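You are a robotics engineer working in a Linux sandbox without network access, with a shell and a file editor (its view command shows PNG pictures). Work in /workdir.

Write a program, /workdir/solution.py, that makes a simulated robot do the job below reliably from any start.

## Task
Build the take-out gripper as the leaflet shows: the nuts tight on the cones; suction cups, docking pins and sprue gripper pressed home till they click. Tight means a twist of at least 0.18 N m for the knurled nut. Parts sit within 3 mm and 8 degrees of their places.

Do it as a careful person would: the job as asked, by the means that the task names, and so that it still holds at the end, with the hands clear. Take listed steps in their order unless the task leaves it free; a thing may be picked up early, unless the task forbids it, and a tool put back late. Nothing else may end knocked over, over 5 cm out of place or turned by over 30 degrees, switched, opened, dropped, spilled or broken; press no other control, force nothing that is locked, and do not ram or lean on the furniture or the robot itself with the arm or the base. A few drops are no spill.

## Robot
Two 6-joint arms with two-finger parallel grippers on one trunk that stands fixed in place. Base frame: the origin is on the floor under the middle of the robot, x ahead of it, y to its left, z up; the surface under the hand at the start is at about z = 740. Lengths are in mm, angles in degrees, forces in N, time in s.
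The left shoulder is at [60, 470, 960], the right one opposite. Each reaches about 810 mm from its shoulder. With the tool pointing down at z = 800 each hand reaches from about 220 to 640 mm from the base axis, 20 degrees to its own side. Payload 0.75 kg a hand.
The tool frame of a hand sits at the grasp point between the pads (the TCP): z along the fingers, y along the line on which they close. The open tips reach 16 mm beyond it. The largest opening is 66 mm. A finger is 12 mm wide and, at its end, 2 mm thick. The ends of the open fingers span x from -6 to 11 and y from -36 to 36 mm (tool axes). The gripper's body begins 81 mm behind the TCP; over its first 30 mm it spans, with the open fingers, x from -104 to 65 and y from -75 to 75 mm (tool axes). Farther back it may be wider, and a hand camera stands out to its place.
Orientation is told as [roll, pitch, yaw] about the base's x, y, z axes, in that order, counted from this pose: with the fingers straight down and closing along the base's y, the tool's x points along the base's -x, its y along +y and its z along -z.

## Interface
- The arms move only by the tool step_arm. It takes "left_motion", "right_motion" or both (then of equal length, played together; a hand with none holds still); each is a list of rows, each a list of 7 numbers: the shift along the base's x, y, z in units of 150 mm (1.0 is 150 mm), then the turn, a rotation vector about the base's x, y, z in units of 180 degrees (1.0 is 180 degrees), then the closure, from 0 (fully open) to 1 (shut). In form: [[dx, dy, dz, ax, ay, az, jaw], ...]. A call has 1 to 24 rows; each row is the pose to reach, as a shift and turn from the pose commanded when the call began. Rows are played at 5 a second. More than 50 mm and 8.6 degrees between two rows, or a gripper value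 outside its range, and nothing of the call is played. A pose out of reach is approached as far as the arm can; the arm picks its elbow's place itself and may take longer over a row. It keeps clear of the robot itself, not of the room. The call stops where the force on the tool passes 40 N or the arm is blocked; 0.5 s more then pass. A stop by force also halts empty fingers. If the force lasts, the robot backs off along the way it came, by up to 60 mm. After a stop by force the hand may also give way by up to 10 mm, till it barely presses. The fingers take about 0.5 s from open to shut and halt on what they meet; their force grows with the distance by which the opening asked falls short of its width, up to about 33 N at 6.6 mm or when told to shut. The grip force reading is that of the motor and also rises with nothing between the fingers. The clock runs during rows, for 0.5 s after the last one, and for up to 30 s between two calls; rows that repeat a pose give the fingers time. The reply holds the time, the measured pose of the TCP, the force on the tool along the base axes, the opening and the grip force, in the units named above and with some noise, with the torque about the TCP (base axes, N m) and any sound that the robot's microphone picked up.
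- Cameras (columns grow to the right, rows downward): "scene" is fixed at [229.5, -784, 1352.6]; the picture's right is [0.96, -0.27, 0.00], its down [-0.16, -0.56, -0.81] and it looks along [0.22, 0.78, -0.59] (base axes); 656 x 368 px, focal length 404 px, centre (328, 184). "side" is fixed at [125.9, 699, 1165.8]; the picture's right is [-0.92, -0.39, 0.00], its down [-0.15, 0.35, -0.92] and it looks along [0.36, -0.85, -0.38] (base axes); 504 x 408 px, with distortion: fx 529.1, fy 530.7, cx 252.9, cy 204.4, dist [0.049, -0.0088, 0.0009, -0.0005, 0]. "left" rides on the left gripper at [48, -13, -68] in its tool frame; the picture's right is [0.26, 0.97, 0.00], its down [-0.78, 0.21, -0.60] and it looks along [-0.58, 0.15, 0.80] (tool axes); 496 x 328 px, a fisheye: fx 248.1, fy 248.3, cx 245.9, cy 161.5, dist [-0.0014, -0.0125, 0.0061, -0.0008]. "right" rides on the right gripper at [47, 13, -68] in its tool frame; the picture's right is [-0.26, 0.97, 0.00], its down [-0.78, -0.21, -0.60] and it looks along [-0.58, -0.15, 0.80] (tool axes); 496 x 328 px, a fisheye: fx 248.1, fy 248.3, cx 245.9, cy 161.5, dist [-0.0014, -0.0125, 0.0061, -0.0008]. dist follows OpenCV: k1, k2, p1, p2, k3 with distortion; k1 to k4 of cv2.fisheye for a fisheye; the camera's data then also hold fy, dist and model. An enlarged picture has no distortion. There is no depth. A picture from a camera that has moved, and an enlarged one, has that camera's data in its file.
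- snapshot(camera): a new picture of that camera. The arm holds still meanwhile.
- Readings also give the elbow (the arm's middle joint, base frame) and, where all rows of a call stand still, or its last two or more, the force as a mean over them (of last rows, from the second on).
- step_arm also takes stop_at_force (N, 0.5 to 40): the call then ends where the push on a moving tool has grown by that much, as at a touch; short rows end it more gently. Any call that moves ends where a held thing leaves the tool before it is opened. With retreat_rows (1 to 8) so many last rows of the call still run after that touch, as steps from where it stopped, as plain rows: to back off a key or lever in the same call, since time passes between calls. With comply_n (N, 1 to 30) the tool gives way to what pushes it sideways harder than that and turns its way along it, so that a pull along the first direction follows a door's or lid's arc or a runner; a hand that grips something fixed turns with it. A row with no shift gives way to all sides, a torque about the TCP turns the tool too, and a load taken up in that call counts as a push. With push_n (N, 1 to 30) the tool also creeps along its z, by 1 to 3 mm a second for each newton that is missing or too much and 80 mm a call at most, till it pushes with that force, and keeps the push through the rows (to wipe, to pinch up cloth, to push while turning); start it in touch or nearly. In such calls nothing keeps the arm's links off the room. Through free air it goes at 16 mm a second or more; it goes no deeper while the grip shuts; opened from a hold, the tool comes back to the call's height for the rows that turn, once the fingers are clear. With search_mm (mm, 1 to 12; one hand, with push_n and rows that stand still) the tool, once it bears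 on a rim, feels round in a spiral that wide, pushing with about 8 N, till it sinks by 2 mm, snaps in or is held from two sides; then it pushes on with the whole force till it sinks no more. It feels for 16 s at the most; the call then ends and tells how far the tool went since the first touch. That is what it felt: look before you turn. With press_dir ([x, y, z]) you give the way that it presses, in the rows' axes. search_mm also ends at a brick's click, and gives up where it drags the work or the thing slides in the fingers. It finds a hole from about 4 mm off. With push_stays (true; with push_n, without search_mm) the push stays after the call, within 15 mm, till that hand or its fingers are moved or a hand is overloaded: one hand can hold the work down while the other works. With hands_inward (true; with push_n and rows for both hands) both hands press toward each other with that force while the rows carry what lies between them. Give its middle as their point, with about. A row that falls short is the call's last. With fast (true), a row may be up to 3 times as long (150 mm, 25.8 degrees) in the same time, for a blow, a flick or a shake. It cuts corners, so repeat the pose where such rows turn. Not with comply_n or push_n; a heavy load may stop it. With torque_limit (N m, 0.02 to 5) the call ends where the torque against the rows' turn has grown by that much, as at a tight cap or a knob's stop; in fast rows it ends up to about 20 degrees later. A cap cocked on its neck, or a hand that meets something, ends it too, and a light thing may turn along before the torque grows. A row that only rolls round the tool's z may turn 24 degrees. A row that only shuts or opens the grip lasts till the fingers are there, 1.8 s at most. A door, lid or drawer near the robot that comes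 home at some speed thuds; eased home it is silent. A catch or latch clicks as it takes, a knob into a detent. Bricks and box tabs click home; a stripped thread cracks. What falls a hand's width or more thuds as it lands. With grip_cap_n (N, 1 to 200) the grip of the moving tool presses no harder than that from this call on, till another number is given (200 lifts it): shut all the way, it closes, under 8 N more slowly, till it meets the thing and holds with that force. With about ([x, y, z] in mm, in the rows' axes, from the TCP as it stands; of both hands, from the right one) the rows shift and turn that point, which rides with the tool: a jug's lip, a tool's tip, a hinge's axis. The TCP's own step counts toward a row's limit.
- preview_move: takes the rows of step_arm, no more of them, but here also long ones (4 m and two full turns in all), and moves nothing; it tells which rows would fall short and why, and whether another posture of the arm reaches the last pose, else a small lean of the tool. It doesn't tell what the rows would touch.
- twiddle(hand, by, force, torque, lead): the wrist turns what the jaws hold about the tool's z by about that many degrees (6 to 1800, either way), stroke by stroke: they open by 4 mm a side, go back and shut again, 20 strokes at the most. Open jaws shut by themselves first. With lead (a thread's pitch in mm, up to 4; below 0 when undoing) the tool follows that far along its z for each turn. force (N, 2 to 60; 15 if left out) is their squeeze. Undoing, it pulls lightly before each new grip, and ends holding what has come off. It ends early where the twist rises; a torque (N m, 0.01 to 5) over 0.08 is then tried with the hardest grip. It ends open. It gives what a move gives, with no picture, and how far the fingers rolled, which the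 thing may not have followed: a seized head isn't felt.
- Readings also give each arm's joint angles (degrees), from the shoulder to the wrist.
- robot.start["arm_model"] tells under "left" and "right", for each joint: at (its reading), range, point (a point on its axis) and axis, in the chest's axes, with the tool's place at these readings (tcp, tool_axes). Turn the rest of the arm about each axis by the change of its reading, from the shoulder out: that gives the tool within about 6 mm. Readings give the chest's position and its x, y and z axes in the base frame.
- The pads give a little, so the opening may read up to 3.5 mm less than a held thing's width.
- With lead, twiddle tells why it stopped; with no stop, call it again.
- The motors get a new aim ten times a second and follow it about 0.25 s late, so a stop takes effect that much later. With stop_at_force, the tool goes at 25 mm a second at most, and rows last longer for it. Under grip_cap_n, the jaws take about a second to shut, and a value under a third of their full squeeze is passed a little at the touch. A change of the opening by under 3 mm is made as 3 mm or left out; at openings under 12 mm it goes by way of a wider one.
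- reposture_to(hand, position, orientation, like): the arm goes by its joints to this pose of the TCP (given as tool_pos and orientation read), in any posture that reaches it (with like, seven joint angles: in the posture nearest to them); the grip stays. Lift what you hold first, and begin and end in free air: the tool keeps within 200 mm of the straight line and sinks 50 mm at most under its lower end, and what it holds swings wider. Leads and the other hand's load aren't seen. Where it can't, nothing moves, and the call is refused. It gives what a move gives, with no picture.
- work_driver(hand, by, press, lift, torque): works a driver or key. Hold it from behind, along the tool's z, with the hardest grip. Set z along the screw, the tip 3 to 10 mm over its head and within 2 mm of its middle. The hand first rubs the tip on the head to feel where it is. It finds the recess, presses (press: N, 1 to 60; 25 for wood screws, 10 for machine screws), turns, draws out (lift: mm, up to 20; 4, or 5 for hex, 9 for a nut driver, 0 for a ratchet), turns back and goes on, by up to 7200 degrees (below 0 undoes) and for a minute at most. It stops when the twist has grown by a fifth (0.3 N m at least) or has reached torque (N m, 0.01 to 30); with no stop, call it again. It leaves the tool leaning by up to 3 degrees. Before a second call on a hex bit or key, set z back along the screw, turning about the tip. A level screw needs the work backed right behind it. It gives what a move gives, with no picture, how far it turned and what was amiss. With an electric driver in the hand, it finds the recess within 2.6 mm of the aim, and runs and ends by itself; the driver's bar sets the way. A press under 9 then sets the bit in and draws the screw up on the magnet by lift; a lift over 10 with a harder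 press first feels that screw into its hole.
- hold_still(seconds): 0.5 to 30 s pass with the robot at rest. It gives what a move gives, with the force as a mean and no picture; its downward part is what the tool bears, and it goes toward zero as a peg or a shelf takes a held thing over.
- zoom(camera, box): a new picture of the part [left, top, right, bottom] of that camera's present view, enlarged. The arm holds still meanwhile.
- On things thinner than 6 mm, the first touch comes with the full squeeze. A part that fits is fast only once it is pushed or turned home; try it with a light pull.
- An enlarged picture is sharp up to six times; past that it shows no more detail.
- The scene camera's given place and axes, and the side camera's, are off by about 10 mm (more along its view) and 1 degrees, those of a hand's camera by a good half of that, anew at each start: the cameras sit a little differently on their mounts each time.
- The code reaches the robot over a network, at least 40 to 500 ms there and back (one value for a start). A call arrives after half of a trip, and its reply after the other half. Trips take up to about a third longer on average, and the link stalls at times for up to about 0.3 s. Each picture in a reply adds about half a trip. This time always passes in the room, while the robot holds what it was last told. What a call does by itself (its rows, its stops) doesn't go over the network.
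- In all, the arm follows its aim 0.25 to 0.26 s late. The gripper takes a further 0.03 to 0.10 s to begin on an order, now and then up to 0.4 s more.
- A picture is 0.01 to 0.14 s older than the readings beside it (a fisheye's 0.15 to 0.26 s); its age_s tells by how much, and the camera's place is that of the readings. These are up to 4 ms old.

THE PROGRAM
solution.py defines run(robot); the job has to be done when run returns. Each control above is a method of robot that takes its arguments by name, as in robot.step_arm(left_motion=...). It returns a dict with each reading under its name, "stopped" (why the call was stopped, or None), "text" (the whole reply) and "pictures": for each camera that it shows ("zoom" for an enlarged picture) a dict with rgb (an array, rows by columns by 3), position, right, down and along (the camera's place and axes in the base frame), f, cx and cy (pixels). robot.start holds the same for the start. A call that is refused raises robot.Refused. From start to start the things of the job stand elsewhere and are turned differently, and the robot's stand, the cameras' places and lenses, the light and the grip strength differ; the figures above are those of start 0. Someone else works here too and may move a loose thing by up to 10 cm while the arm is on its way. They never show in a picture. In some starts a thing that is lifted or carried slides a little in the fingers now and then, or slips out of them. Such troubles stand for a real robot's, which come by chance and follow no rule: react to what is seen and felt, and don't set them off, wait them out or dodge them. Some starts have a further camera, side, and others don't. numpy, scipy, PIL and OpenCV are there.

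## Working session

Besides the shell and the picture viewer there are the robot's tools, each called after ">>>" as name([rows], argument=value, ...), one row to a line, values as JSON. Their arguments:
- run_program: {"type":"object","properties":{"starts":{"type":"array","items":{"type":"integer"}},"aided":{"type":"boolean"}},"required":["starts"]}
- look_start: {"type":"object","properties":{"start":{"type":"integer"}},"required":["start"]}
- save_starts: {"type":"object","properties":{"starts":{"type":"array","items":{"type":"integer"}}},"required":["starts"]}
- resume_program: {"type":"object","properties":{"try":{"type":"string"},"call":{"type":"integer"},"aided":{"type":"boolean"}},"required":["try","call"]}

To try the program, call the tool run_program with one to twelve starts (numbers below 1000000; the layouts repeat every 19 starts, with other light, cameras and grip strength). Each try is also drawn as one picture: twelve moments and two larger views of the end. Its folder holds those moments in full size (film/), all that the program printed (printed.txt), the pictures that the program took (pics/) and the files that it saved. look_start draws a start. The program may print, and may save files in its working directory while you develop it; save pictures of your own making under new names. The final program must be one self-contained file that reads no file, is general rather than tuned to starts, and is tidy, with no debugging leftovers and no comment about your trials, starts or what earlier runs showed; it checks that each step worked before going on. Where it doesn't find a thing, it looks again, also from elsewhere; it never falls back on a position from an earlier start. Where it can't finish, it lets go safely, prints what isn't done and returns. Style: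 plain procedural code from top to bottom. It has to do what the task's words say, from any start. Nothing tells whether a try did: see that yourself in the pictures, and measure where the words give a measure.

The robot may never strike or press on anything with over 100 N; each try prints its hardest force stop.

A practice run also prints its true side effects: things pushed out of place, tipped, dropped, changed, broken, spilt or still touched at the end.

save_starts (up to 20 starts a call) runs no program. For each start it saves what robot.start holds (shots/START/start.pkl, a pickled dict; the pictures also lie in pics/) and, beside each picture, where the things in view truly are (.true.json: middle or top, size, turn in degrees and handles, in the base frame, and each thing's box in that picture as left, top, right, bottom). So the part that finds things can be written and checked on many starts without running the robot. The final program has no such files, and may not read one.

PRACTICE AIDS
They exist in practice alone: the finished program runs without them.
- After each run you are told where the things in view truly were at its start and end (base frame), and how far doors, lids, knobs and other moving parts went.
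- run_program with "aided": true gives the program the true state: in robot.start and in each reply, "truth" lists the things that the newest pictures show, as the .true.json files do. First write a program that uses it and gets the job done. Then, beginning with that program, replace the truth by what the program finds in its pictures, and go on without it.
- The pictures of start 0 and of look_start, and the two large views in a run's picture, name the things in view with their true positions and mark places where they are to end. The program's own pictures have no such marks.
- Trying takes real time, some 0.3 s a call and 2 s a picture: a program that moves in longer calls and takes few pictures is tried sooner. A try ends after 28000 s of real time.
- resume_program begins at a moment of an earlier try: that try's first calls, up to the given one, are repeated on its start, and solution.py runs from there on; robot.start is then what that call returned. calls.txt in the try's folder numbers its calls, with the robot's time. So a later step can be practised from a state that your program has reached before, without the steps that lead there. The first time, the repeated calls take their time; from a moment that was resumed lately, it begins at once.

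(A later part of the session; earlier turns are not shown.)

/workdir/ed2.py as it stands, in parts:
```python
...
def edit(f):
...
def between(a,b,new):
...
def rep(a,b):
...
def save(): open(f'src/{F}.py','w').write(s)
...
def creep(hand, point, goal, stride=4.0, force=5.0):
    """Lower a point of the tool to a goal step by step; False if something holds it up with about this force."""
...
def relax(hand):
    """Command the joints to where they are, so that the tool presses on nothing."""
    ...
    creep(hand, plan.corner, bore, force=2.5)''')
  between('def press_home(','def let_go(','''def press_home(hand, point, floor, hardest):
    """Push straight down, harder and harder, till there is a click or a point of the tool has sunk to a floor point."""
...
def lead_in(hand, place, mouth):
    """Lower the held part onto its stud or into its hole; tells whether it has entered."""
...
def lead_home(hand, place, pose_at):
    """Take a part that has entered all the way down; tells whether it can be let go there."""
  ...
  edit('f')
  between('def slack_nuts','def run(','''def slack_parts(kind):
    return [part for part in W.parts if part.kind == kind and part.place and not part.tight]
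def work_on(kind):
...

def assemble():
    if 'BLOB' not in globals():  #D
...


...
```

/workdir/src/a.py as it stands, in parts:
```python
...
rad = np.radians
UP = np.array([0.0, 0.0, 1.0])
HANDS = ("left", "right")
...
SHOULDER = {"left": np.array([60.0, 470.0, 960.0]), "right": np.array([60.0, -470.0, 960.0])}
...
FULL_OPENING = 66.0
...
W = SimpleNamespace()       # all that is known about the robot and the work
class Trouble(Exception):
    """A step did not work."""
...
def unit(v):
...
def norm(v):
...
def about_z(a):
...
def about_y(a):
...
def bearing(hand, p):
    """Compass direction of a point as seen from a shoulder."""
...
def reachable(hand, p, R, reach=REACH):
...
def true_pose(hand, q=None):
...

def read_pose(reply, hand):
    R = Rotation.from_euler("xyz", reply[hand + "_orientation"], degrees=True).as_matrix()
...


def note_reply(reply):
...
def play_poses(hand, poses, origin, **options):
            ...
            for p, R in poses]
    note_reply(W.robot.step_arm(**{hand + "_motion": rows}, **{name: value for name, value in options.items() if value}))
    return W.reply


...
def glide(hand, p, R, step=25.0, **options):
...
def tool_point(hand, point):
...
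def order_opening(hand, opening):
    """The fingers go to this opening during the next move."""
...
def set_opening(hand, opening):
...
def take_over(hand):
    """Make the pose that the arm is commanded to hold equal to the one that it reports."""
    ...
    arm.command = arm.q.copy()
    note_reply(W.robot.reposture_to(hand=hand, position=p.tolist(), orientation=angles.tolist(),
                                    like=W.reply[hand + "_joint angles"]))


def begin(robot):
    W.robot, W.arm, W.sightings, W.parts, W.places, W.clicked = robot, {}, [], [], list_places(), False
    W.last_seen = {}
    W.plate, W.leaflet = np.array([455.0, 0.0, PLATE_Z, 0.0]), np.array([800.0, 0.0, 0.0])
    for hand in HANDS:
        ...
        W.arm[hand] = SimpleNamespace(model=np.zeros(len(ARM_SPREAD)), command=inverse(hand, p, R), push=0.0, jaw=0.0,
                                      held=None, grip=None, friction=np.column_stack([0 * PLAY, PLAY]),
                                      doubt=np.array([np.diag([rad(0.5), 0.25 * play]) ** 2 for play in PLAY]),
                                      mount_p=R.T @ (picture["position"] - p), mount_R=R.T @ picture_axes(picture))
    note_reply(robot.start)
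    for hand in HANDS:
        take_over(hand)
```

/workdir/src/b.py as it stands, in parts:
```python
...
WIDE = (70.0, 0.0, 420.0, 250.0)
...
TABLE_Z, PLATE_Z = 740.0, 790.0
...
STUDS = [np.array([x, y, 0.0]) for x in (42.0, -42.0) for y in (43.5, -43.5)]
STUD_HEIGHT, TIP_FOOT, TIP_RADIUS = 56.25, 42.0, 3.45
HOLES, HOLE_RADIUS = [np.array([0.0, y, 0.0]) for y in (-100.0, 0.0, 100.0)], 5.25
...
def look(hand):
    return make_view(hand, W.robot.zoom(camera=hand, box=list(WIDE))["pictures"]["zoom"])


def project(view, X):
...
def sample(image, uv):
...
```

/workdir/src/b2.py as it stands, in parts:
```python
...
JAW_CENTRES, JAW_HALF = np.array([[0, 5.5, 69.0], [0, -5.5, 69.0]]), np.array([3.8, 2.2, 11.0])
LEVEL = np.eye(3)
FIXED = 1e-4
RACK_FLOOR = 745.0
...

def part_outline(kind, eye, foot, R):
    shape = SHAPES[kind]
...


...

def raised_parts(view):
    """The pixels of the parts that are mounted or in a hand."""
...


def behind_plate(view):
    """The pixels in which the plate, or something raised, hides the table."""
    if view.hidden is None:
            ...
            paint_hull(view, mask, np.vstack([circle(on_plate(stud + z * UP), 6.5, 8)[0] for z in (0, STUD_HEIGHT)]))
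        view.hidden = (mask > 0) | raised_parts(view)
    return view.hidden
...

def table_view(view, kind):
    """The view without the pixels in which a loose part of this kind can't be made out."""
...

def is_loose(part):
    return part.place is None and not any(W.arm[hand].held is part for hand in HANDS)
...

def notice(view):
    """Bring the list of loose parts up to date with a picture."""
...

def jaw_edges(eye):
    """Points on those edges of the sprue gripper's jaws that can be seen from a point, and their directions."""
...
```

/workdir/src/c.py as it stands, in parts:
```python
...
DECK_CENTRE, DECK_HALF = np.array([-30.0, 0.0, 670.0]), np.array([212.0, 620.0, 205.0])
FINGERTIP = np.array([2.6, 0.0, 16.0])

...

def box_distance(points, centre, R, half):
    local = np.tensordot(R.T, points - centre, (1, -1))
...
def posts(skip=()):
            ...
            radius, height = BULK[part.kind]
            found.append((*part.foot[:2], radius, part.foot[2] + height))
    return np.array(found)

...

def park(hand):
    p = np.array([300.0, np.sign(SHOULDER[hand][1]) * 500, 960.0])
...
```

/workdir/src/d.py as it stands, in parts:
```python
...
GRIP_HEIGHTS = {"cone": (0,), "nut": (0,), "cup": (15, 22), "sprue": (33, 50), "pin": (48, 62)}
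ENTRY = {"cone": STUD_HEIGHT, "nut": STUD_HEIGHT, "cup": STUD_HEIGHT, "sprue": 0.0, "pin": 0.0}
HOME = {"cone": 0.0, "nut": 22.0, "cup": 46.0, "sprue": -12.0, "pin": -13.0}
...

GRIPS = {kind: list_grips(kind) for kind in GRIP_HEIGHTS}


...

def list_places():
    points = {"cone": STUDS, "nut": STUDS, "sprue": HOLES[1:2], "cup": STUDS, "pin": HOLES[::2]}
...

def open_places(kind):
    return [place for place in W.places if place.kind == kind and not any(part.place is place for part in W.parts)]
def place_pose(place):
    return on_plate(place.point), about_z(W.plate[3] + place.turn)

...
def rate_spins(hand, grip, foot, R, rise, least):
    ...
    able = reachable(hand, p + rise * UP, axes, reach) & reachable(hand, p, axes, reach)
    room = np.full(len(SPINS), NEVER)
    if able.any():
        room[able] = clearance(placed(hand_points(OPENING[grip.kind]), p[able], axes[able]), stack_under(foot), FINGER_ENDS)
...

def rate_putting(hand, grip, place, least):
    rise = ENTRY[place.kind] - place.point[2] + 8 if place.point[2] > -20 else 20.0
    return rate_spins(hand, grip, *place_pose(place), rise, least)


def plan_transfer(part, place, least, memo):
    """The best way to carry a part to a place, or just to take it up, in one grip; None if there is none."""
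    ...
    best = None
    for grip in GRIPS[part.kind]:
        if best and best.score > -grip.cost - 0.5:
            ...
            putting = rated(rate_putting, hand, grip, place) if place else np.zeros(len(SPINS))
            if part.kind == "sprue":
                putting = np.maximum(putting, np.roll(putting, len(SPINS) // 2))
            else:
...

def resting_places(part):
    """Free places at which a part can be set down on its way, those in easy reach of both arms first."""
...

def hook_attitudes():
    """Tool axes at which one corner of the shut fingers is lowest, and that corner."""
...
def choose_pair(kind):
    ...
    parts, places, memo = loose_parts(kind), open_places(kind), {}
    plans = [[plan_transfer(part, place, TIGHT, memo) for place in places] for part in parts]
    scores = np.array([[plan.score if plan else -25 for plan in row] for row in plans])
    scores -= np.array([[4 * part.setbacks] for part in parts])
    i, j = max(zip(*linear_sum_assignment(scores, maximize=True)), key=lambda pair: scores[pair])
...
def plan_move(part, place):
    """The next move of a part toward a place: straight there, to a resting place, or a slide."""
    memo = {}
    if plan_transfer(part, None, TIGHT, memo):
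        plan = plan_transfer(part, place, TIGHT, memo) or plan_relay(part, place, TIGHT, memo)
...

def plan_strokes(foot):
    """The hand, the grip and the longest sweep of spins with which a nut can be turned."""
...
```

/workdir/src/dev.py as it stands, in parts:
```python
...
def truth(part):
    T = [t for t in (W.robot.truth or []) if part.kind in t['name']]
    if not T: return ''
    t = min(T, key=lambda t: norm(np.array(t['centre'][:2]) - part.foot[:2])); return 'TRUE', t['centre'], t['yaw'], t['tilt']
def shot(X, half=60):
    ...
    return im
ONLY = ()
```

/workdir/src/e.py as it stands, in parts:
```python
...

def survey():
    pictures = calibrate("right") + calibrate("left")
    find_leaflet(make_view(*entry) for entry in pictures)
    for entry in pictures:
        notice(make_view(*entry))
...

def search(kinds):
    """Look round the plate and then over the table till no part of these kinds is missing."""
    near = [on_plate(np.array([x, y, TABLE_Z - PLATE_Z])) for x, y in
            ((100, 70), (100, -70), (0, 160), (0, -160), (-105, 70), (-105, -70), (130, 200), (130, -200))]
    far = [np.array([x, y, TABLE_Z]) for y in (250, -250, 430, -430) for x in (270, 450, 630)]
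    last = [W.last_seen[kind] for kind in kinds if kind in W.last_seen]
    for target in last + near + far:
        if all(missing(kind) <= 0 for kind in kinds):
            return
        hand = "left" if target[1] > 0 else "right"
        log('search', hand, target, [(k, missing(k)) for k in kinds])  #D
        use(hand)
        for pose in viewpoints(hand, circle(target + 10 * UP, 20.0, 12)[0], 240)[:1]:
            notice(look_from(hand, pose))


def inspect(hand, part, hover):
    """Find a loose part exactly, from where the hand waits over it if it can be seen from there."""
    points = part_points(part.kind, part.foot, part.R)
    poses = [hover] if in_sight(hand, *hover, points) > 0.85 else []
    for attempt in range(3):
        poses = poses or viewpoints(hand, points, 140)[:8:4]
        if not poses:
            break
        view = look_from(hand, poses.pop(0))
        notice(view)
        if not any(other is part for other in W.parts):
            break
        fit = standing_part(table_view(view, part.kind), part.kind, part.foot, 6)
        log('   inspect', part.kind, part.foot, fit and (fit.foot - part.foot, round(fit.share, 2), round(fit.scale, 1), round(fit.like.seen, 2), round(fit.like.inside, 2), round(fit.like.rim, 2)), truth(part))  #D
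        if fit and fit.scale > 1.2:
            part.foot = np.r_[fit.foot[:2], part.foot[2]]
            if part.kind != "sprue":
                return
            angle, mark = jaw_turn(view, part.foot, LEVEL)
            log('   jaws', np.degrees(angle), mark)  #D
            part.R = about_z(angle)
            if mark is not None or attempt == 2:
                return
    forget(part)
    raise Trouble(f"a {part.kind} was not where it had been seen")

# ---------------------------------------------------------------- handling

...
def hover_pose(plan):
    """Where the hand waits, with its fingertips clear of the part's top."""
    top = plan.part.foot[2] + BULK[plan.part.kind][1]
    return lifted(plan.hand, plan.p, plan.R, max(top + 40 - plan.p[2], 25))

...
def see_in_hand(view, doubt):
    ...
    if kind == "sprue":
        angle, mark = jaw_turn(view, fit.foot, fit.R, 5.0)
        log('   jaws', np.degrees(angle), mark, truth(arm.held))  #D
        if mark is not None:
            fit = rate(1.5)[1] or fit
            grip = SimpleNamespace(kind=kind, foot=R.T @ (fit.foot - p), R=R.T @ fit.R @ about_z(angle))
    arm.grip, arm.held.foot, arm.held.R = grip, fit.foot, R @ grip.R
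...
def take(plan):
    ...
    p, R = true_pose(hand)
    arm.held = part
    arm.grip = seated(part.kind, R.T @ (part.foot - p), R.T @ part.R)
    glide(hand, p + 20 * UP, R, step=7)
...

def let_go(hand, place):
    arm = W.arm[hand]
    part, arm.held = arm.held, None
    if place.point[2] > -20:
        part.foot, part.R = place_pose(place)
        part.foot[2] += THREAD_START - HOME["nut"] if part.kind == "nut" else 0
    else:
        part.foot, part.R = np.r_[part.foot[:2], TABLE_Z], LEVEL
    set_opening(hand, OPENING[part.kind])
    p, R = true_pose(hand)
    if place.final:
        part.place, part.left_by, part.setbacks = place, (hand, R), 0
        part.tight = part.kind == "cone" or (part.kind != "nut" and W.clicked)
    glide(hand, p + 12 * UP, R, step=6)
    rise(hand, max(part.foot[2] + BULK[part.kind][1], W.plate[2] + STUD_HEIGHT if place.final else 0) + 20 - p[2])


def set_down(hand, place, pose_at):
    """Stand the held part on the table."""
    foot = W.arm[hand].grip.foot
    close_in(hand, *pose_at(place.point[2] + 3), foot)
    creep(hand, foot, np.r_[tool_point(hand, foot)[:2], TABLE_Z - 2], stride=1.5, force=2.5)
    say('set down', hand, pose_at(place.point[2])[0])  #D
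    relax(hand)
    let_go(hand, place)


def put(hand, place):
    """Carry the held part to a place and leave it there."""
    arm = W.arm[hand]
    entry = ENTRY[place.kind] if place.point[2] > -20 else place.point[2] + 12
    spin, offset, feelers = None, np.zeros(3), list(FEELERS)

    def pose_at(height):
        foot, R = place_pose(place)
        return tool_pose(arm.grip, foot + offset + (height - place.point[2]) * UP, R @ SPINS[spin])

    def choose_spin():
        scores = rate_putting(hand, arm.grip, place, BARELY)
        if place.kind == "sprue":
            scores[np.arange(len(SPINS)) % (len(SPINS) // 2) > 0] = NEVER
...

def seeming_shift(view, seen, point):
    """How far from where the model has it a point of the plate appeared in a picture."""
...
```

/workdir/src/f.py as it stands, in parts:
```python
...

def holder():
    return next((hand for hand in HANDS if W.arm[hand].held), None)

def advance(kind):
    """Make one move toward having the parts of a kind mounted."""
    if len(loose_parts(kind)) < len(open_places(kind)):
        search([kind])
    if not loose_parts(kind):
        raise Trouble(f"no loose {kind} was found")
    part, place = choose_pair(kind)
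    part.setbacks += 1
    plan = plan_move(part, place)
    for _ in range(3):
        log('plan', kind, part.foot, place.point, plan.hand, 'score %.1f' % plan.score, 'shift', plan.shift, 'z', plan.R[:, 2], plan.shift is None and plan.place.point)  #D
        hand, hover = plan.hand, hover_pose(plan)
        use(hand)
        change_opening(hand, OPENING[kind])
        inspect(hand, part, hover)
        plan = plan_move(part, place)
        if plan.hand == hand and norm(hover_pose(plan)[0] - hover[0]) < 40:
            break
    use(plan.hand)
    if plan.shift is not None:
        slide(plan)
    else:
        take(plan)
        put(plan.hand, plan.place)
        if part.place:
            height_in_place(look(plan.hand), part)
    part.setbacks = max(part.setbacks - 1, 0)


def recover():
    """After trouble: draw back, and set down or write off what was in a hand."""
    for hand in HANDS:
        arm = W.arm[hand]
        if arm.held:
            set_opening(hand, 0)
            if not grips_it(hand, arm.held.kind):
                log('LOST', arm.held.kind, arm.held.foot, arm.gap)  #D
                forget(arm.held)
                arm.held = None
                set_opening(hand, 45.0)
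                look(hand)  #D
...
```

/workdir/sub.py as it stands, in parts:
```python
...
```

View /workdir/v/a.png

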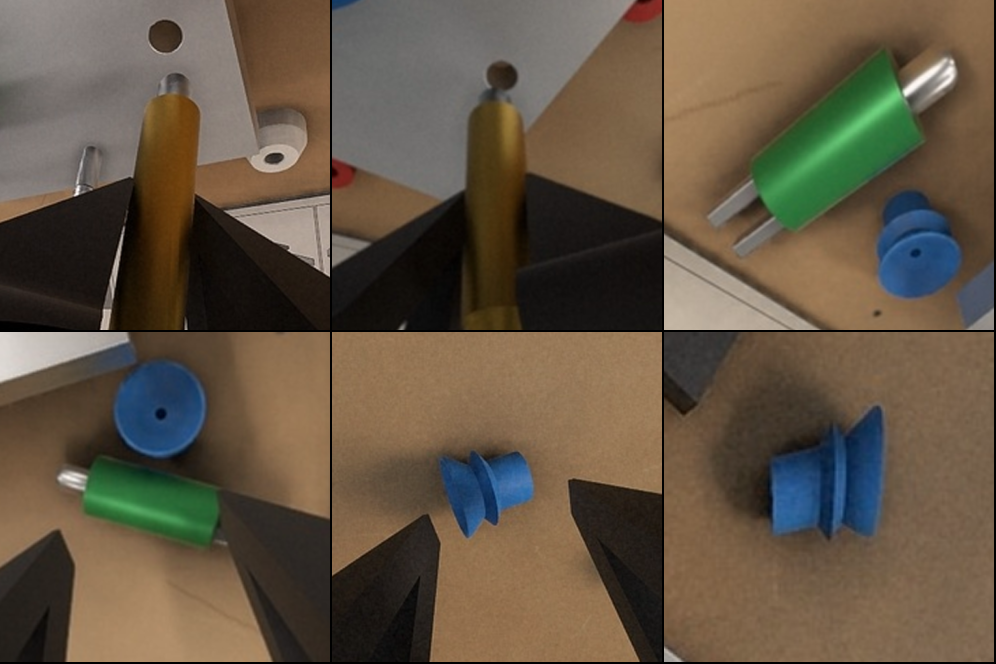

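```bash
cd /workdir && cat > ed8.py <<'EOF'
from ed2 import *
import ed2
edit('a')
rep('''    note_reply(W.robot.step_arm(**{hand + "_motion": rows}, **{name: value for name, value in options.items() if value}))
    return W.reply
''','''    note_reply(call("step_arm", **{hand + "_motion": rows}, **{name: value for name, value in options.items() if value}))
    return W.reply
''')
rep('''def read_pose(reply''','''def call(control, **arguments):
    try:
        return getattr(W.robot, control)(**arguments)
    except W.robot.Refused as refusal:
        raise Trouble(f"{control} was refused: {refusal}")


def read_pose(reply''')
rep('''    note_reply(W.robot.reposture_to(hand=hand, position=p.tolist(), orientation=angles.tolist(),
                                    like=W.reply[hand + "_joint angles"]))''','''    note_reply(call("reposture_to", hand=hand, position=p.tolist(), orientation=angles.tolist(),
                    like=W.reply[hand + "_joint angles"]))''')
rep('    W.last_seen = {}\n','    W.last_seen, W.vain_searches = {}, 0\n')
rep('held=None, grip=None, ','held=None, grip=None, entered=None, failures=0,\n                                      ')
save()

edit('b')
rep('W.robot.zoom(camera=hand, box=list(WIDE))','call("zoom", camera=hand, box=list(WIDE))')
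rep('raised_parts(view)','parts_off_their_feet(view)')
save()

edit('b2')
rep('LEVEL = np.eye(3)\n','''REST_TILTS = {"cone": (90, 116, 180), "nut": (90,), "cup": (73, 84, 180), "sprue": (90,), "pin": (90,)}
RODS = ("sprue", "pin")
LEVEL = np.eye(3)
''')
rep('''def part_outline(''','''def has_fallen(part):
    return part.R[2, 2] < 0.9


def foot_over_floor(kind, R):
    """How high the foot of a part with these axes is over its lowest point."""
    return max(0.0, *(radius * np.hypot(R[0, 2], R[1, 2]) - z * R[2, 2] for z, radius in SHAPES[kind]))


def floor_of(part):
    return part.foot[2] - foot_over_floor(part.kind, part.R)


def rest_axes(tilts):
    return [about_z(heading) @ about_y(rad(tilt)) for tilt in tilts for heading in rad(range(0, 360, 30 if tilt % 180 else 360))]


def part_outline(''')
between('def raised_parts(','def behind_plate','''def parts_off_their_feet(view, but=None):
    """The pixels of all parts except those that stand on the table or in the rack."""
    mask = np.zeros(view.light.shape, np.uint8)
    for part in W.parts:
        if part is not but and (not is_loose(part) or has_fallen(part) or part.foot[2] > RACK_FLOOR + 5):
            mask |= silhouette(view, part.kind, part.foot, part.R)
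    return cv2.dilate(mask, np.ones((7, 7))) > 0


''')
rep('"""The pixels in which the plate, or something raised, hides the table."""','"""The pixels in which the plate hides the table."""')
rep('view.hidden = (mask > 0) | raised_parts(view)','view.hidden = mask > 0')
between('def table_view(','def is_loose','''def open_view(view, kind, floor, but=None):
    """The view without the pixels in which a loose part of this kind can't be made out on this floor."""
    mask = parts_off_their_feet(view, but)
    return without(view, mask if kind == "sprue" or floor > RACK_FLOOR + 5 else mask | behind_plate(view))


def on_ray(view, ray, height):
    return view.p + ray * (height - view.p[2]) / ray[2]


def blobs(view, kind, floor):
    """The lines of sight to the patches of a kind's colour that are of a fitting size for a part on this floor."""
    mask = ((view.looks[MATERIAL[kind]] > 0.5) & view.free).astype(np.uint8)
    count, _, stats, centres = cv2.connectedComponentsWithStats(cv2.morphologyEx(mask, cv2.MORPH_OPEN, np.ones((3, 3))))
    for area, centre in zip(stats[1:, cv2.CC_STAT_AREA], centres[1:]):
        ray = view.R @ np.r_[(centre - view.centre) / view.f, 1.0]
        if ray[2] < -0.4 * norm(ray):
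            point = on_ray(view, ray, floor + middle_of(kind)[2])
            size = area * ((point - view.p) @ view.R[:, 2] / view.f) ** 2 / norm(ray)
            if 100 < size < 2600 and 180 < point[0] < 800 and abs(point[1]) < 620:
                yield ray


def fit_resting(view, kind, foot, R, reach):
    """The fit of a part that rests near this pose, if there is one."""
    best, spin = None, rad(12) if abs(R[2, 2]) < 0.9 else FIXED
    for _ in range(3):
        fit = fit_part(view, kind, foot, R, LEVEL, [reach, reach, 0.3, FIXED, FIXED, spin], reach)
        if fit is None:
            break
        fit.foot[2] = foot[2]
        fit.like = likeness(view, kind, fit.foot, fit.R)
        fit.quality = fit.share * fit.like.inside * min(fit.scale, 2.0)
        best = fit if best is None or fit.quality > best.quality else best
        if norm(fit.foot - foot) < reach / 3:
            break
        foot, R = fit.foot, fit.R
    if best and best.share > 0.3 and best.like.seen > 0.45 and best.like.inside > 0.5 and best.like.rim < 0.3:
        return right_way_round(view, best) if kind in RODS and has_fallen(best) else best
    return None


def right_way_round(view, fit):
    """The body of a lying rod looks alike both ways; its ends are told apart by how far they stick out."""
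    colour, length = np.log(view.rgb + 15), BULK[fit.kind][1]
    heights = (np.array([-9, 2, length - 8, length + 2])[:, None] + np.arange(7)).reshape(-1, 1, 1)

    def rate(pose):
        foot, axis = pose[0], pose[1][:, 2]
        across = np.arange(-11, 12)[:, None] * unit(np.cross(axis, foot - view.p))
        uv, depth = project(view, foot + heights * axis + across)
        sharp = np.linalg.norm(np.diff(sample(colour, uv), axis=1), axis=2).max(1)
        seen = (in_picture(view, uv, depth) & (sample(view.free.astype(np.float32), uv) > 0.9)).all(1)
        return (np.tanh(sharp / 0.3) - 0.55) * seen @ np.repeat([-1, 1, 1, -1], 7)

    turned = fit.foot + 2 * fit.R @ middle_of(fit.kind), about_z(np.pi) @ fit.R
    W.dbg = rate((fit.foot, fit.R)), rate(turned)  #D
    fit.foot, fit.R = max((fit.foot, fit.R), turned, key=rate)
    return fit


def part_on_ray(view, kind, ray, floor, may_have_fallen):
    """The fit of a part that is seen along a line of sight, if there is one."""
    def foot_for(R, floor):
        middle = R @ middle_of(kind)
        return on_ray(view, ray, floor + foot_over_floor(kind, R) + middle[2]) - middle

    def promise(R):
        like = likeness(view, kind, foot_for(R, floor), R)
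        return like.inside - like.rim

    in_rack = kind == "pin" and floor == TABLE_Z
    best = fit_resting(view, kind, foot_for(LEVEL, RACK_FLOOR if in_rack else floor), LEVEL, 12)
    if may_have_fallen and (best is None or best.share < 0.75):
        bar = best.share + 0.1 if best else 0.4
        for R in sorted(rest_axes(REST_TILTS[kind]), key=promise)[-7:]:
            fit = fit_resting(view, kind, foot_for(R, floor), R, 6)
            if fit and fit.share > bar:
                best, bar = fit, fit.share
    return best


''')
between('def notice(','def jaw_edges','''def middle_point(part):
    return part.foot + part.R @ middle_of(part.kind)


def notice(view):
    """Bring the list of loose parts up to date with a picture."""
    for kind in SHAPES:
        for part in loose_parts(kind):
            like = likeness(open_view(view, kind, floor_of(part), part), kind, part.foot, part.R)
            if like.seen > 0.7 and like.inside < 0.1 and like.bare > 0.75:
                forget(part)
        astray = kind in W.last_seen and missing(kind) > 0
        for floor in [TABLE_Z] * bool(loose_parts(kind) or missing(kind) > 0) + [W.plate[2]] * astray:
            clear = open_view(view, kind, floor)
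            for fit in filter(None, (part_on_ray(clear, kind, ray, floor, astray) for ray in blobs(clear, kind, floor))):
                if floor == TABLE_Z and fit.like.table >= TABLE_AROUND[kind] and leaflet_distance(fit.foot) >= 5:
                    enter_part(fit)
                elif floor > TABLE_Z and plate_distance(np.r_[middle_point(fit)[:2], floor]) < 1 and missing(kind) > 0:
                    enter_part(fit)


def enter_part(fit):
    near = 35 if fit.kind in RODS else 25
    known = [part for part in loose_parts(fit.kind) if norm((middle_point(part) - middle_point(fit))[:2]) < near]
    if not known:
        log('   new', fit.kind, middle_point(fit), fit.R[:, 2], round(fit.share, 2), truth(fit))  #D
        W.parts.append(SimpleNamespace(kind=fit.kind, foot=fit.foot, R=fit.R, place=None, quality=fit.quality,
                                       setbacks=0, tight=False))
    elif fit.quality > min(known[0].quality, 0.7) and not has_fallen(fit) and abs(known[0].foot[2] - fit.foot[2]) < 1:
        known[0].foot, known[0].quality = fit.foot, fit.quality


''')
save()

edit('c')
rep('''            found.append((*part.foot[:2], radius, part.foot[2] + height))
''','''            if has_fallen(part):
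                found += [(x, y, radius, z + radius) for x, y, z in part.foot + np.linspace(0, height, 7)[:, None] * part.R[:, 2]]
            else:
                found.append((*part.foot[:2], radius, part.foot[2] + height))
''')
rep('''def box_distance(''','''def top_of(part):
    return part_points(part.kind, part.foot, part.R)[:, 2].max()


def box_distance(''')
save()

edit('d')
rep('''GRIPS = {kind: list_grips(kind) for kind in GRIP_HEIGHTS}
''','''def list_side_grips(kind):
    """Grips for a part that has fallen."""
    return [SimpleNamespace(kind=kind, foot=FINGERTIP - depth * UP - height * R[2], R=R.T, cost=cost)
            for cost, depth in ((0.0, 7.0), (1.5, 3.5)) for height in SIDE_GRIP_HEIGHTS[kind]
            for R in (attitude(0, tilt) for tilt in rad(np.r_[-150:-29:6, 30:151:6]))]


GRIPS = {kind: list_grips(kind) for kind in GRIP_HEIGHTS}
SIDE_GRIPS = {kind: list_side_grips(kind) for kind in GRIP_HEIGHTS}
''')
rep('ENTRY = {','SIDE_GRIP_HEIGHTS = {"cone": (8, 11), "nut": (8, 11), "cup": (17,), "sprue": (35, 47), "pin": (45, 60)}\nENTRY = {')
between('def list_places','def open_places','''def make_place(kind, point, R=LEVEL, final=False, keyed=False):
    """A pose for a part, measured from the plate; where it is keyed, the turn about the part's axis matters."""
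    return SimpleNamespace(kind=kind, point=np.array(point), R=R, final=final, keyed=keyed, on_table=point[2] < -20)


def list_places():
    points = {"cone": STUDS, "nut": STUDS, "sprue": HOLES[1:2], "cup": STUDS, "pin": HOLES[::2]}
    return [make_place(kind, point + HOME[kind] * UP, final=True, keyed=kind == "sprue")
            for kind in points for point in points[kind]]


''')
rep('about_z(W.plate[3] + place.turn)','about_z(W.plate[3]) @ place.R')
rep('''    room = np.full(len(SPINS), NEVER)
''','''    tips = placed(hand_points(OPENING[grip.kind])[:FINGER_ENDS], p, axes)[..., 2].min(1)
    able &= (tips > foot[2] - foot_over_floor(grip.kind, R) + 1) & (np.abs(axes[:, 2, 1]) < (0.3 if R[2, 2] > 0.9 else 0.1))
    room = np.full(len(SPINS), NEVER)
''')
between('def rate_putting','def plan_transfer','''def rate_putting(hand, grip, place, least):
    rise = 20.0 if place.on_table else ENTRY[place.kind] - place.point[2] + 8
    return rate_spins(hand, grip, *place_pose(place), rise, least)


''')
rep('for grip in GRIPS[part.kind]:','for grip in (SIDE_GRIPS if has_fallen(part) else GRIPS)[part.kind]:')
rep('''            if part.kind == "sprue":
                putting''','''            if place and place.keyed:
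                putting''')
between('def resting_places','def hook_attitudes','''def by_reach(spots):
    return sorted(spots, key=lambda spot: max(norm(place_pose(spot)[0] - shoulder) for shoulder in SHOULDER.values()))


def table_places(part, tilts=(0,)):
    """Free places on the table, those in easy reach of both arms first."""
    spots = [make_place(part.kind, (x, y, TABLE_Z - PLATE_Z + foot_over_floor(part.kind, R)), R)
             for x in np.arange(-150, 60, 20.0) for y in np.arange(-300, 301, 20.0) for R in rest_axes(tilts)]
    shapes = np.array([part_points(part.kind, *place_pose(spot)) for spot in spots])
    room = clearance(shapes, [part], shapes.shape[1])
    return by_reach(spot for spot, gap, shape in zip(spots, room, shapes) if gap > 24 and shape[:, 0].min() > 245)


def standing_places(part, keyed=False):
    """Where a part can be stood on its way: a rod in a free hole of the plate, the others on the table."""
    if part.kind not in RODS:
        return table_places(part)[:24]
    holes = [hole for hole in HOLES if all(other is part for other in stack_under(on_plate(hole)))]
    return by_reach(make_place(part.kind, hole - 6 * UP, about_z(angle), keyed=keyed)
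                    for hole in holes for angle in rad([0, 45, 90, 135] if keyed else [0]))


def best_plan(plans):
    return max(filter(None, plans), key=lambda plan: plan.score, default=None)


def plan_relay(part, spots, goals, least, memo):
    """A move to one of the spots from which the part can go on to one of the goals."""
    plans, others = [], [other for other in W.parts if other is not part]
    for spot in spots:
        first = plan_transfer(part, spot, least, memo)
        if first:
            parts, W.parts, there = W.parts, others, moved(part, *place_pose(spot))
            second = best_plan([plan_transfer(there, goal, TIGHT, memo) for goal in goals])
            W.parts = parts
            if second:
                first.score += second.score
                plans.append(first)
        if len(plans) >= (12 if part.kind in RODS or has_fallen(part) else 4):
            break
    return best_plan(plans)


def plan_righting(part):
    """A move that stands a fallen part up or else lays it down so that the next move can."""
    stands, memo = standing_places(part), {}
    for least in (TIGHT, BARELY):
        plan = best_plan(plan_transfer(part, spot, least, memo) for spot in stands)
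        plan = plan or plan_relay(part, table_places(part, REST_TILTS[part.kind][:1])[:120], stands[:3], least, memo)
        if plan:
            return plan
    raise Trouble(f"no way was found to stand a fallen {part.kind} up")


''')
between('''    memo = {}
    if plan_transfer(part, None''','def plan_strokes','''    if has_fallen(part):
        return plan_righting(part)
    memo, spots = {}, standing_places(part, place.keyed)

    def carry(least):
        return plan_transfer(part, place, least, memo) or plan_relay(part, spots, [place], least, memo)

    free = plan_transfer(part, None, TIGHT, memo)
    slide = plan_slide(part) if not free and part.kind in HOOK_HEIGHT else None
    steady = slide and part.kind != "cup"
    plan = (carry(TIGHT) if free else steady and slide.room > TIGHT and slide) or carry(2.0) or (steady and slide)
    plan = plan or carry(BARELY) or slide
    if not plan:
        raise Trouble(f"no way was found to bring a {part.kind} to its place")
    return plan


''')
rep('''    scores -= np.array([[4 * part.setbacks] for part in parts])''','''    scores -= np.array([[4 * part.setbacks] for part in parts])''')
rep('plans = [[plan_transfer(part, place, TIGHT, memo) for','plans = [[not has_fallen(part) and plan_transfer(part, place, TIGHT, memo) for')
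save()

edit('e')
between('def search(','# ---------------------------------------------------------------- handling','''def search(kinds):
    """Look round the plate and then over the table till no part of these kinds is missing."""
    near = [on_plate(np.array([x, y, TABLE_Z - PLATE_Z])) for x, y in
            ((100, 70), (100, -70), (0, 160), (0, -160), (-105, 70), (-105, -70), (130, 200), (130, -200))]
    far = [np.array([x, y, TABLE_Z]) for y in (250, -250, 430, -430) for x in (270, 450, 630)]
    last = [W.last_seen[kind] for kind in kinds if kind in W.last_seen]
    for target in last + [on_plate(0 * UP)] * bool(last) + sorted(near + far, key=lambda p: norm(p - last[0]) if last else 0):
        if all(missing(kind) <= 0 for kind in kinds):
            break
        hand = "left" if target[1] > 0 else "right"
        log('search', hand, target, [(k, missing(k)) for k in kinds])  #D
        use(hand)
        for pose in viewpoints(hand, circle(target + 10 * UP, 20.0, 12)[0], 240)[3 * W.vain_searches:][:1]:
            notice(look_from(hand, pose))
    W.vain_searches = W.vain_searches + 1 if any(missing(kind) > 0 for kind in kinds) else 0


def other_rest(view, part, fit):
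    """A way of resting that explains the picture of a part much better than its fit does, or None."""
    if fit and fit.share > 0.7:
        return None
    middle, floor = middle_point(part), TABLE_Z if floor_of(part) < RACK_FLOOR + 5 else W.plate[2]
    others = [other for other in loose_parts(part.kind) if other is not part]
    for ray in blobs(view, part.kind, floor):
        point = on_ray(view, ray, middle[2])
        if norm(point - middle) < min([45] + [norm(point - middle_point(other)) for other in others]):
            other = part_on_ray(view, part.kind, ray, floor, True)
            if other and other.share > (fit.share + 0.15 if fit else 0.45):
                return other
    return None


def inspect(hand, part, hover):
    """Find a loose part exactly, from where the hand waits over it if it can be seen from there."""
    poses = [hover] if in_sight(hand, *hover, part_points(part.kind, part.foot, part.R)) > 0.85 else []
    for attempt in range(4):
        poses = poses or viewpoints(hand, part_points(part.kind, part.foot, part.R), 140)[attempt // 2:8:4]
        if not poses:
            break
        view = look_from(hand, poses.pop(0))
        notice(view)
        if not any(other is part for other in W.parts):
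            break
        view = open_view(view, part.kind, floor_of(part), part)
        fit = fit_resting(view, part.kind, part.foot, part.R, 6)
        other = other_rest(view, part, fit)
        log('   inspect', part.kind, part.foot, fit and (fit.foot - part.foot, round(fit.share, 2), round(fit.scale, 1), round(fit.like.seen, 2), round(fit.like.inside, 2), round(fit.like.rim, 2)), truth(part))  #D
        if other:
            log('   OTHER REST', middle_point(other), other.R[:, 2], round(other.share, 2))  #D
            part.foot, part.R = other.foot, other.R
        elif fit and fit.scale > 1.2 and (fit.share > 0.45 or part.kind == "pin"):
            part.foot, part.R = fit.foot, fit.R
            if part.kind != "sprue" or has_fallen(part):
                return
            angle, mark = jaw_turn(view, part.foot, LEVEL)
            log('   jaws', np.degrees(angle), mark)  #D
            part.R = about_z(angle)
            if mark is not None or attempt >= 2:
                return
    forget(part)
    raise Trouble(f"a {part.kind} was not where it had been seen")


''')
rep('''    top = plan.part.foot[2] + BULK[plan.part.kind][1]
    return lifted(plan.hand, plan.p, plan.R, max(top + 40 - plan.p[2], 25))''','''    return lifted(plan.hand, plan.p, plan.R, max(top_of(plan.part) + 40 - plan.p[2], 25))''')
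rep('''        angle, mark = jaw_turn(view, fit.foot, fit.R, 5.0)
        log('   jaws', np.degrees(angle), mark, truth(arm.held))  #D
        if mark is not None:
            fit = rate(1.5)[1] or fit
''','''        end_on = unit(view.p - fit.foot - MARK_HEIGHT[kind] * fit.R[:, 2]) @ fit.R[:, 2] > np.cos(rad(35))
        angle, mark = jaw_turn(view, fit.foot, fit.R, 5.0 if end_on else 2.5)
        log('   jaws', np.degrees(angle), mark, end_on, truth(arm.held))  #D
        if mark is not None:
            fit = end_on and rate(1.5)[1] or fit
''')
rep('''    arm.held = part
''','''    arm.held, arm.entered, arm.failures = part, None, 0
''')
between('def let_go(','def seeming_shift','''def let_go(hand, place):
    arm = W.arm[hand]
    part, arm.held = arm.held, None
    foot, part.R = place_pose(place)
    part.foot = np.r_[part.foot[:2], TABLE_Z + foot_over_floor(part.kind, part.R)] if place.on_table else foot
    part.foot[2] += (THREAD_START - HOME["nut"]) * (place.final and part.kind == "nut")
    p, R = true_pose(hand)
    if place.final:
        part.place, part.left_by, part.setbacks = place, (hand, R), 0
        part.tight = part.kind == "cone" or (part.kind != "nut" and W.clicked)
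    set_opening(hand, OPENING[part.kind])
    glide(hand, p + 12 * UP, R, step=6)
    rise(hand, max(top_of(part), 0 if place.on_table else W.plate[2] + STUD_HEIGHT) + 20 - p[2])
    if place.final:
        confirm(hand, part)


def confirm(hand, part):
    """Make sure that a part is where it was left."""
    view = look(hand)
    height_in_place(view, part)  #D
    for pose in viewpoints(hand, part_points(part.kind, part.foot, part.R), 160)[:8:4] + [None]:
        like = likeness(view, part.kind, part.foot, part.R)
        log('   confirm', round(like.seen, 2), round(like.inside, 2))  #D
        if like.seen > 0.3 and like.inside > 0.25:
            return
        view = pose and look_from(hand, pose)
    forget(part)
    raise Trouble(f"a {part.kind} did not stay in its place")


def set_down(hand, place, pose_at):
    """Leave the held part on the table."""
    foot = W.arm[hand].grip.foot
    close_in(hand, *pose_at(place.point[2] + 3), foot)
    creep(hand, foot, np.r_[tool_point(hand, foot)[:2], place_pose(place)[0][2] - 2], stride=1.5, force=2.5)
    say('set down', hand, pose_at(place.point[2])[0])  #D
    relax(hand)
    let_go(hand, place)


def rate_placing(hand, place, least):
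    """For each spin of the held part, how well it can be left at a place."""
    scores = rate_putting(hand, W.arm[hand].grip, place, least)
    if place.keyed:
        scores[np.arange(len(SPINS)) % (len(SPINS) // 2) > 0] = NEVER
    return scores


def put(hand, place):
    """Carry the held part to a place and leave it there."""
    arm = W.arm[hand]
    entry = place.point[2] + 12 if place.on_table else ENTRY[place.kind]
    spin, offset, feelers, doubts = None, np.zeros(3), list(FEELERS), 0

    def pose_at(height):
        foot, R = place_pose(place)
        return tool_pose(arm.grip, foot + offset + (height - place.point[2]) * UP, R @ SPINS[spin])

    def choose_spin():
        scores = rate_placing(hand, place, BARELY)
        if scores.max() == NEVER:
            raise Trouble(f"the {place.kind} can't be brought to its place as it is held")
        return spin if spin is not None and scores[spin] > scores.max() - 3 else scores.argmax()

    for attempt in range(len(FEELERS) + 4):
        spin = choose_spin()
        hover = lifted(hand, *pose_at(entry), 24)
        if DROP(hand, hover): raise Trouble('dropped')  #D
        view = look_from(hand, hover)
        if not (arm.gap > 6 if place.on_table else grips_it(hand, place.kind)):
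            raise Trouble(f"the {place.kind} is no longer held as it was")
        seen = None if place.on_table else sight_plate(view)
        sure = see_in_hand(view, 1.0 if attempt == 0 else 2.0)
        if spin != choose_spin() or norm(lifted(hand, *pose_at(entry), 24)[0] - hover[0]) > 10:
            continue
        if place.on_table:
            return set_down(hand, place, pose_at)
        doubts += not sure
        if not sure and doubts == 1:
            continue
        if not sure and place.kind not in ("cone", "nut"):
            arm.failures += 2
            raise Trouble(f"the {place.kind} can't be made out in the fingers")
        offset = np.r_[feelers.pop(0), 0.0]
        offset += 0.7 * seeming_shift(view, seen, place.point + (entry - place.point[2]) * UP) if seen else 0
        close_in(hand, *pose_at(entry + 4), arm.grip.foot)
        p, R = pose_at(entry)
        if lead_in(hand, place, p + R @ arm.grip.foot):
            arm.entered = place
            if lead_home(hand, place, pose_at):
                return let_go(hand, place)
            arm.entered = None
        shot(arm.held.foot)  #D
        relax(hand)
        glide(hand, *pose_at(entry + 8), step=4, free=False)
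        if not feelers:
            break
    raise Trouble(f"the {place.kind} would not go into its place")


''')
rep('''def survey():
    pictures = calibrate("right") + calibrate("left")
''','''def survey():
    pictures = calibrate("right") + calibrate("left")
    W.parts.clear()
''')
save()

edit('f')
between('def holder(','def slack_parts','''def advance(kind):
    """Make one move toward having the parts of a kind mounted."""
    if missing(kind) > 0 and not (W.vain_searches and loose_parts(kind)):
        search([kind])
    if not loose_parts(kind):
        raise Trouble(f"no loose {kind} was found")
    part, place = choose_pair(kind)
    part.setbacks += 1
    plan = plan_move(part, place)
    for _ in range(3):
        log('plan', kind, part.foot, part.R[:, 2], place.point, plan.hand, 'score %.1f' % plan.score, 'shift', plan.shift, 'z', plan.R[:, 2], plan.shift is None and (plan.place.point, plan.place.R[:, 2]))  #D
        hand, hover = plan.hand, hover_pose(plan)
        use(hand)
        change_opening(hand, OPENING[kind])
        inspect(hand, part, hover)
        plan = plan_move(part, place)
        if plan.hand == hand and norm(hover_pose(plan)[0] - hover[0]) < 40:
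            break
    use(plan.hand)
    if plan.shift is not None:
        slide(plan)
    else:
        take(plan)
        put(plan.hand, plan.place)
    part.setbacks = max(part.setbacks - 1, 0)


def put_away(hand):
    """Find a place for a part that is still in the hand: the more often it has failed, the plainer the place."""
    arm, part = W.arm[hand], W.arm[hand].held
    arm.failures += 1 if grips_it(hand, part.kind) else 3
    places = open_places(part.kind) * (arm.failures < 2) + standing_places(part) * (arm.failures < 3)
    places += table_places(part)[:40] + table_places(part, REST_TILTS[part.kind])[:120]
    for place in places:
        if rate_placing(hand, place, TIGHT).max() > NEVER:
            return put(hand, place)
    raise Trouble(f"no place was found for the {part.kind} in the hand")


def recover():
    """After trouble: draw back, and find a place for what is in a hand or write it off."""
    for hand in HANDS:
        arm = W.arm[hand]
        if arm.held and arm.entered:
            let_go(hand, arm.entered)
        elif arm.held:
            set_opening(hand, 0)
            if arm.gap < 6:
                log('LOST', arm.held.kind, arm.held.foot, arm.gap)  #D
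                forget(arm.held)
                arm.held = None
        elif arm.gap > FULL_OPENING * (1 - arm.jaw) + 3:
            set_opening(hand, arm.gap + 10)
        if true_pose(hand)[0][2] < 900:
            rise(hand, 40)
        if arm.held:
            put_away(hand)


def persist(work, done, patience):
    """Repeat a piece of work till it is done, putting up with so many setbacks."""
    setback = False
    for _ in range(50):
        try:
            if setback:
                recover()
            setback = False
            if done():
                return
            work()
        except Trouble as trouble:
            log('TROUBLE', trouble)  #D
            patience, setback = patience - 1, True
            if patience < 0 or W.vain_searches >= 4:
                raise
    raise Trouble("the work made no headway")


''')
between('def assemble(',None,'''def undone(kind):
    return len(open_places(kind)) + len(slack_parts(kind))


def withdraw(hand):
    """Leave whatever the hand holds on the table, and go clear of the work."""
    W.arm[hand].failures = 3
    try:
        persist(lambda: put_away(hand) if W.arm[hand].held else park(hand), lambda: parked(hand) and not W.arm[hand].held, 3)
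    except Trouble as trouble:
        print(f"The {hand} hand could not be withdrawn: {trouble}.")


def run(robot):
    robot = Spy(robot)  #D
    begin(robot)
    keep_cams(robot)  #D
    try:
        for hand in HANDS:
            take_over(hand)
        persist(survey, lambda: W.parts, 2)
        checkpoint('survey')  #D
        for kind in STEPS:
            if ONLY and kind not in ONLY: continue  #D
            W.vain_searches = 0
            persist(lambda: work_on(kind), lambda: not undone(kind), 12)
            checkpoint(kind)  #D
    except Trouble as trouble:
        print(f"Stopped: {trouble}.")
    except Exception: log(format_exc()); print('CRASH', format_exc()[-300:])  #D
    dump()  #D
    W.vain_searches = 0
    for hand in sorted(HANDS, key=lambda hand: not W.arm[hand].held):
        withdraw(hand)
    left = [f"{undone(kind)} {name}" for kind, name in STEPS.items() if undone(kind)]
    print("Not done: " + ", ".join(left) + "." if left else "The take-out gripper is built.")
''')
rep('def advance(','''STEPS = {"cone": "cone(s) to set on the studs", "nut": "nut(s) to tighten", "sprue": "sprue gripper to press home",
         "cup": "suction cup(s) to press home", "pin": "docking pin(s) to press home"}


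def advance(''')
save()
edit('a')
rep('''    note_reply(robot.start)
    for hand in HANDS:
        take_over(hand)
''','''    note_reply(robot.start)
''')
save()
edit('c')
between('def park(','def use','''def parked(hand):
    return norm(true_pose(hand)[0] - PARKING[hand]) < 40


def park(hand):
    if not parked(hand):
        travel(hand, PARKING[hand], attitude(bearing(hand, PARKING[hand]), rad(10)), rest=0)


''')
rep('FINGERTIP = np','PARKING = {"left": np.array([300.0, 500.0, 960.0]), "right": np.array([300.0, -500.0, 960.0])}\nFINGERTIP = np')
save()
edit('dev')
rep('ONLY = ()\n','''DROPS = {}
def DROP(hand, hover):
    kind = W.arm[hand].held.kind
    if DROPS.get(kind, 0) <= 0 or getattr(W.arm[hand].held, 'dropped', 0) or abs(W.arm[hand].grip.R[2, 2]) < 0.75: return False
    DROPS[kind] -= 1
    rng = np.random.default_rng(int(W.reply['time_s']))
    p, R = true_pose(hand); u = rng.uniform(0.15, 0.9); goal = p + (hover[0] - p) * u; goal[2] = max(p[2], hover[0][2])
    goal = within_reach(hand, goal, R)
    if reachable(hand, goal, R): travel(hand, goal, R)
    log('DROP', kind, W.arm[hand].held.foot)
    order_opening(hand, 50); glide(hand, true_pose(hand)[0] + 30 * np.r_[unit((hover[0] - p)[:2]), 0.2], R, step=8, rest=3)
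    forget(W.arm[hand].held); W.arm[hand].held = None
    return True
ONLY = ()
''')
rep('''    T = [t for t in (W.robot.truth or []) if part.kind in t['name']]
    if not T: return \'\'
    t = min(T, key=lambda t: norm(np.array(t['centre'][:2]) - part.foot[:2]))''','''    T = [t for t in (W.robot.truth or []) if part.kind in t['name']]
    if not T: return \'\'
    t = min(T, key=lambda t: norm(np.array(t['centre'][:2]) - middle_point(part)[:2]))''')
save()
EOF
python3 ed8.py && grep -n "raised_parts\|table_view\|standing_part\|resting_places\|\.turn\b\|point\[2\] [<>] -20" src/[a-f]*.py; cat sim0.py | head -30
```

```text
src/d.py:73:    return SimpleNamespace(kind=kind, point=np.array(point), R=R, final=final, keyed=keyed, on_table=point[2] < -20)
exec(open('/workdir/hard.py').read().split("def about_x")[0])
import itertools
def setup2(s):
    setup(s); W.places=list_places()
    yaw=0
    for f in glob.glob(f'/workdir/shots/{s%19}/pics/*.true.json'):
        for t in json.load(open(f))['things']:
            if t['name']=='sprue gripper': yaw=rad(t['yaw']+90)
    for p in W.parts: p.R=about_z(yaw) if p.kind=='sprue' else LEVEL; p.place=None
if __name__=='__main__':
  for s in range(19):
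    setup2(s); out=[]; t0=time.time()
    for kind in ('cone','nut','sprue','cup','pin'):
        while open_places(kind):
            parts,places,memo=loose_parts(kind),open_places(kind),{}
            M=[[plan_transfer(a,b,TIGHT,memo) for b in places] for a in parts]
            perm=max(itertools.permutations(range(len(parts))),key=lambda pm:sum(M[i][j].score if M[i][j] else -25 for i,j in enumerate(pm)))
            C=[M[i][j] for i,j in enumerate(perm) if M[i][j]]
            if C: m=max(C,key=lambda m:m.score); a,b=m.part,m.place; out.append('%s%d/%.0f'%(m.hand[0],round(np.degrees(np.arcsin(m.grip.R[2,0]))),-m.score))
            else:
                a,b=parts[0],places[perm[0]]
                pk=[h[0] for h in HANDS if any(rate_taking(h,g,a,TIGHT).max()>NEVER for g in GRIPS[kind])]; pt=[h[0] for h in HANDS if any(rate_putting(h,g,b,TIGHT).max()>NEVER for g in GRIPS[kind])]
                out.append(f"[{kind} take {''.join(pk) or '-'} put {''.join(pt) or '-'}]")
            a.place=b; a.foot,a.R=place_pose(b)
        out.append('|')
    print(s,*out,'%.0fs'%(time.time()-t0),flush=True)
```

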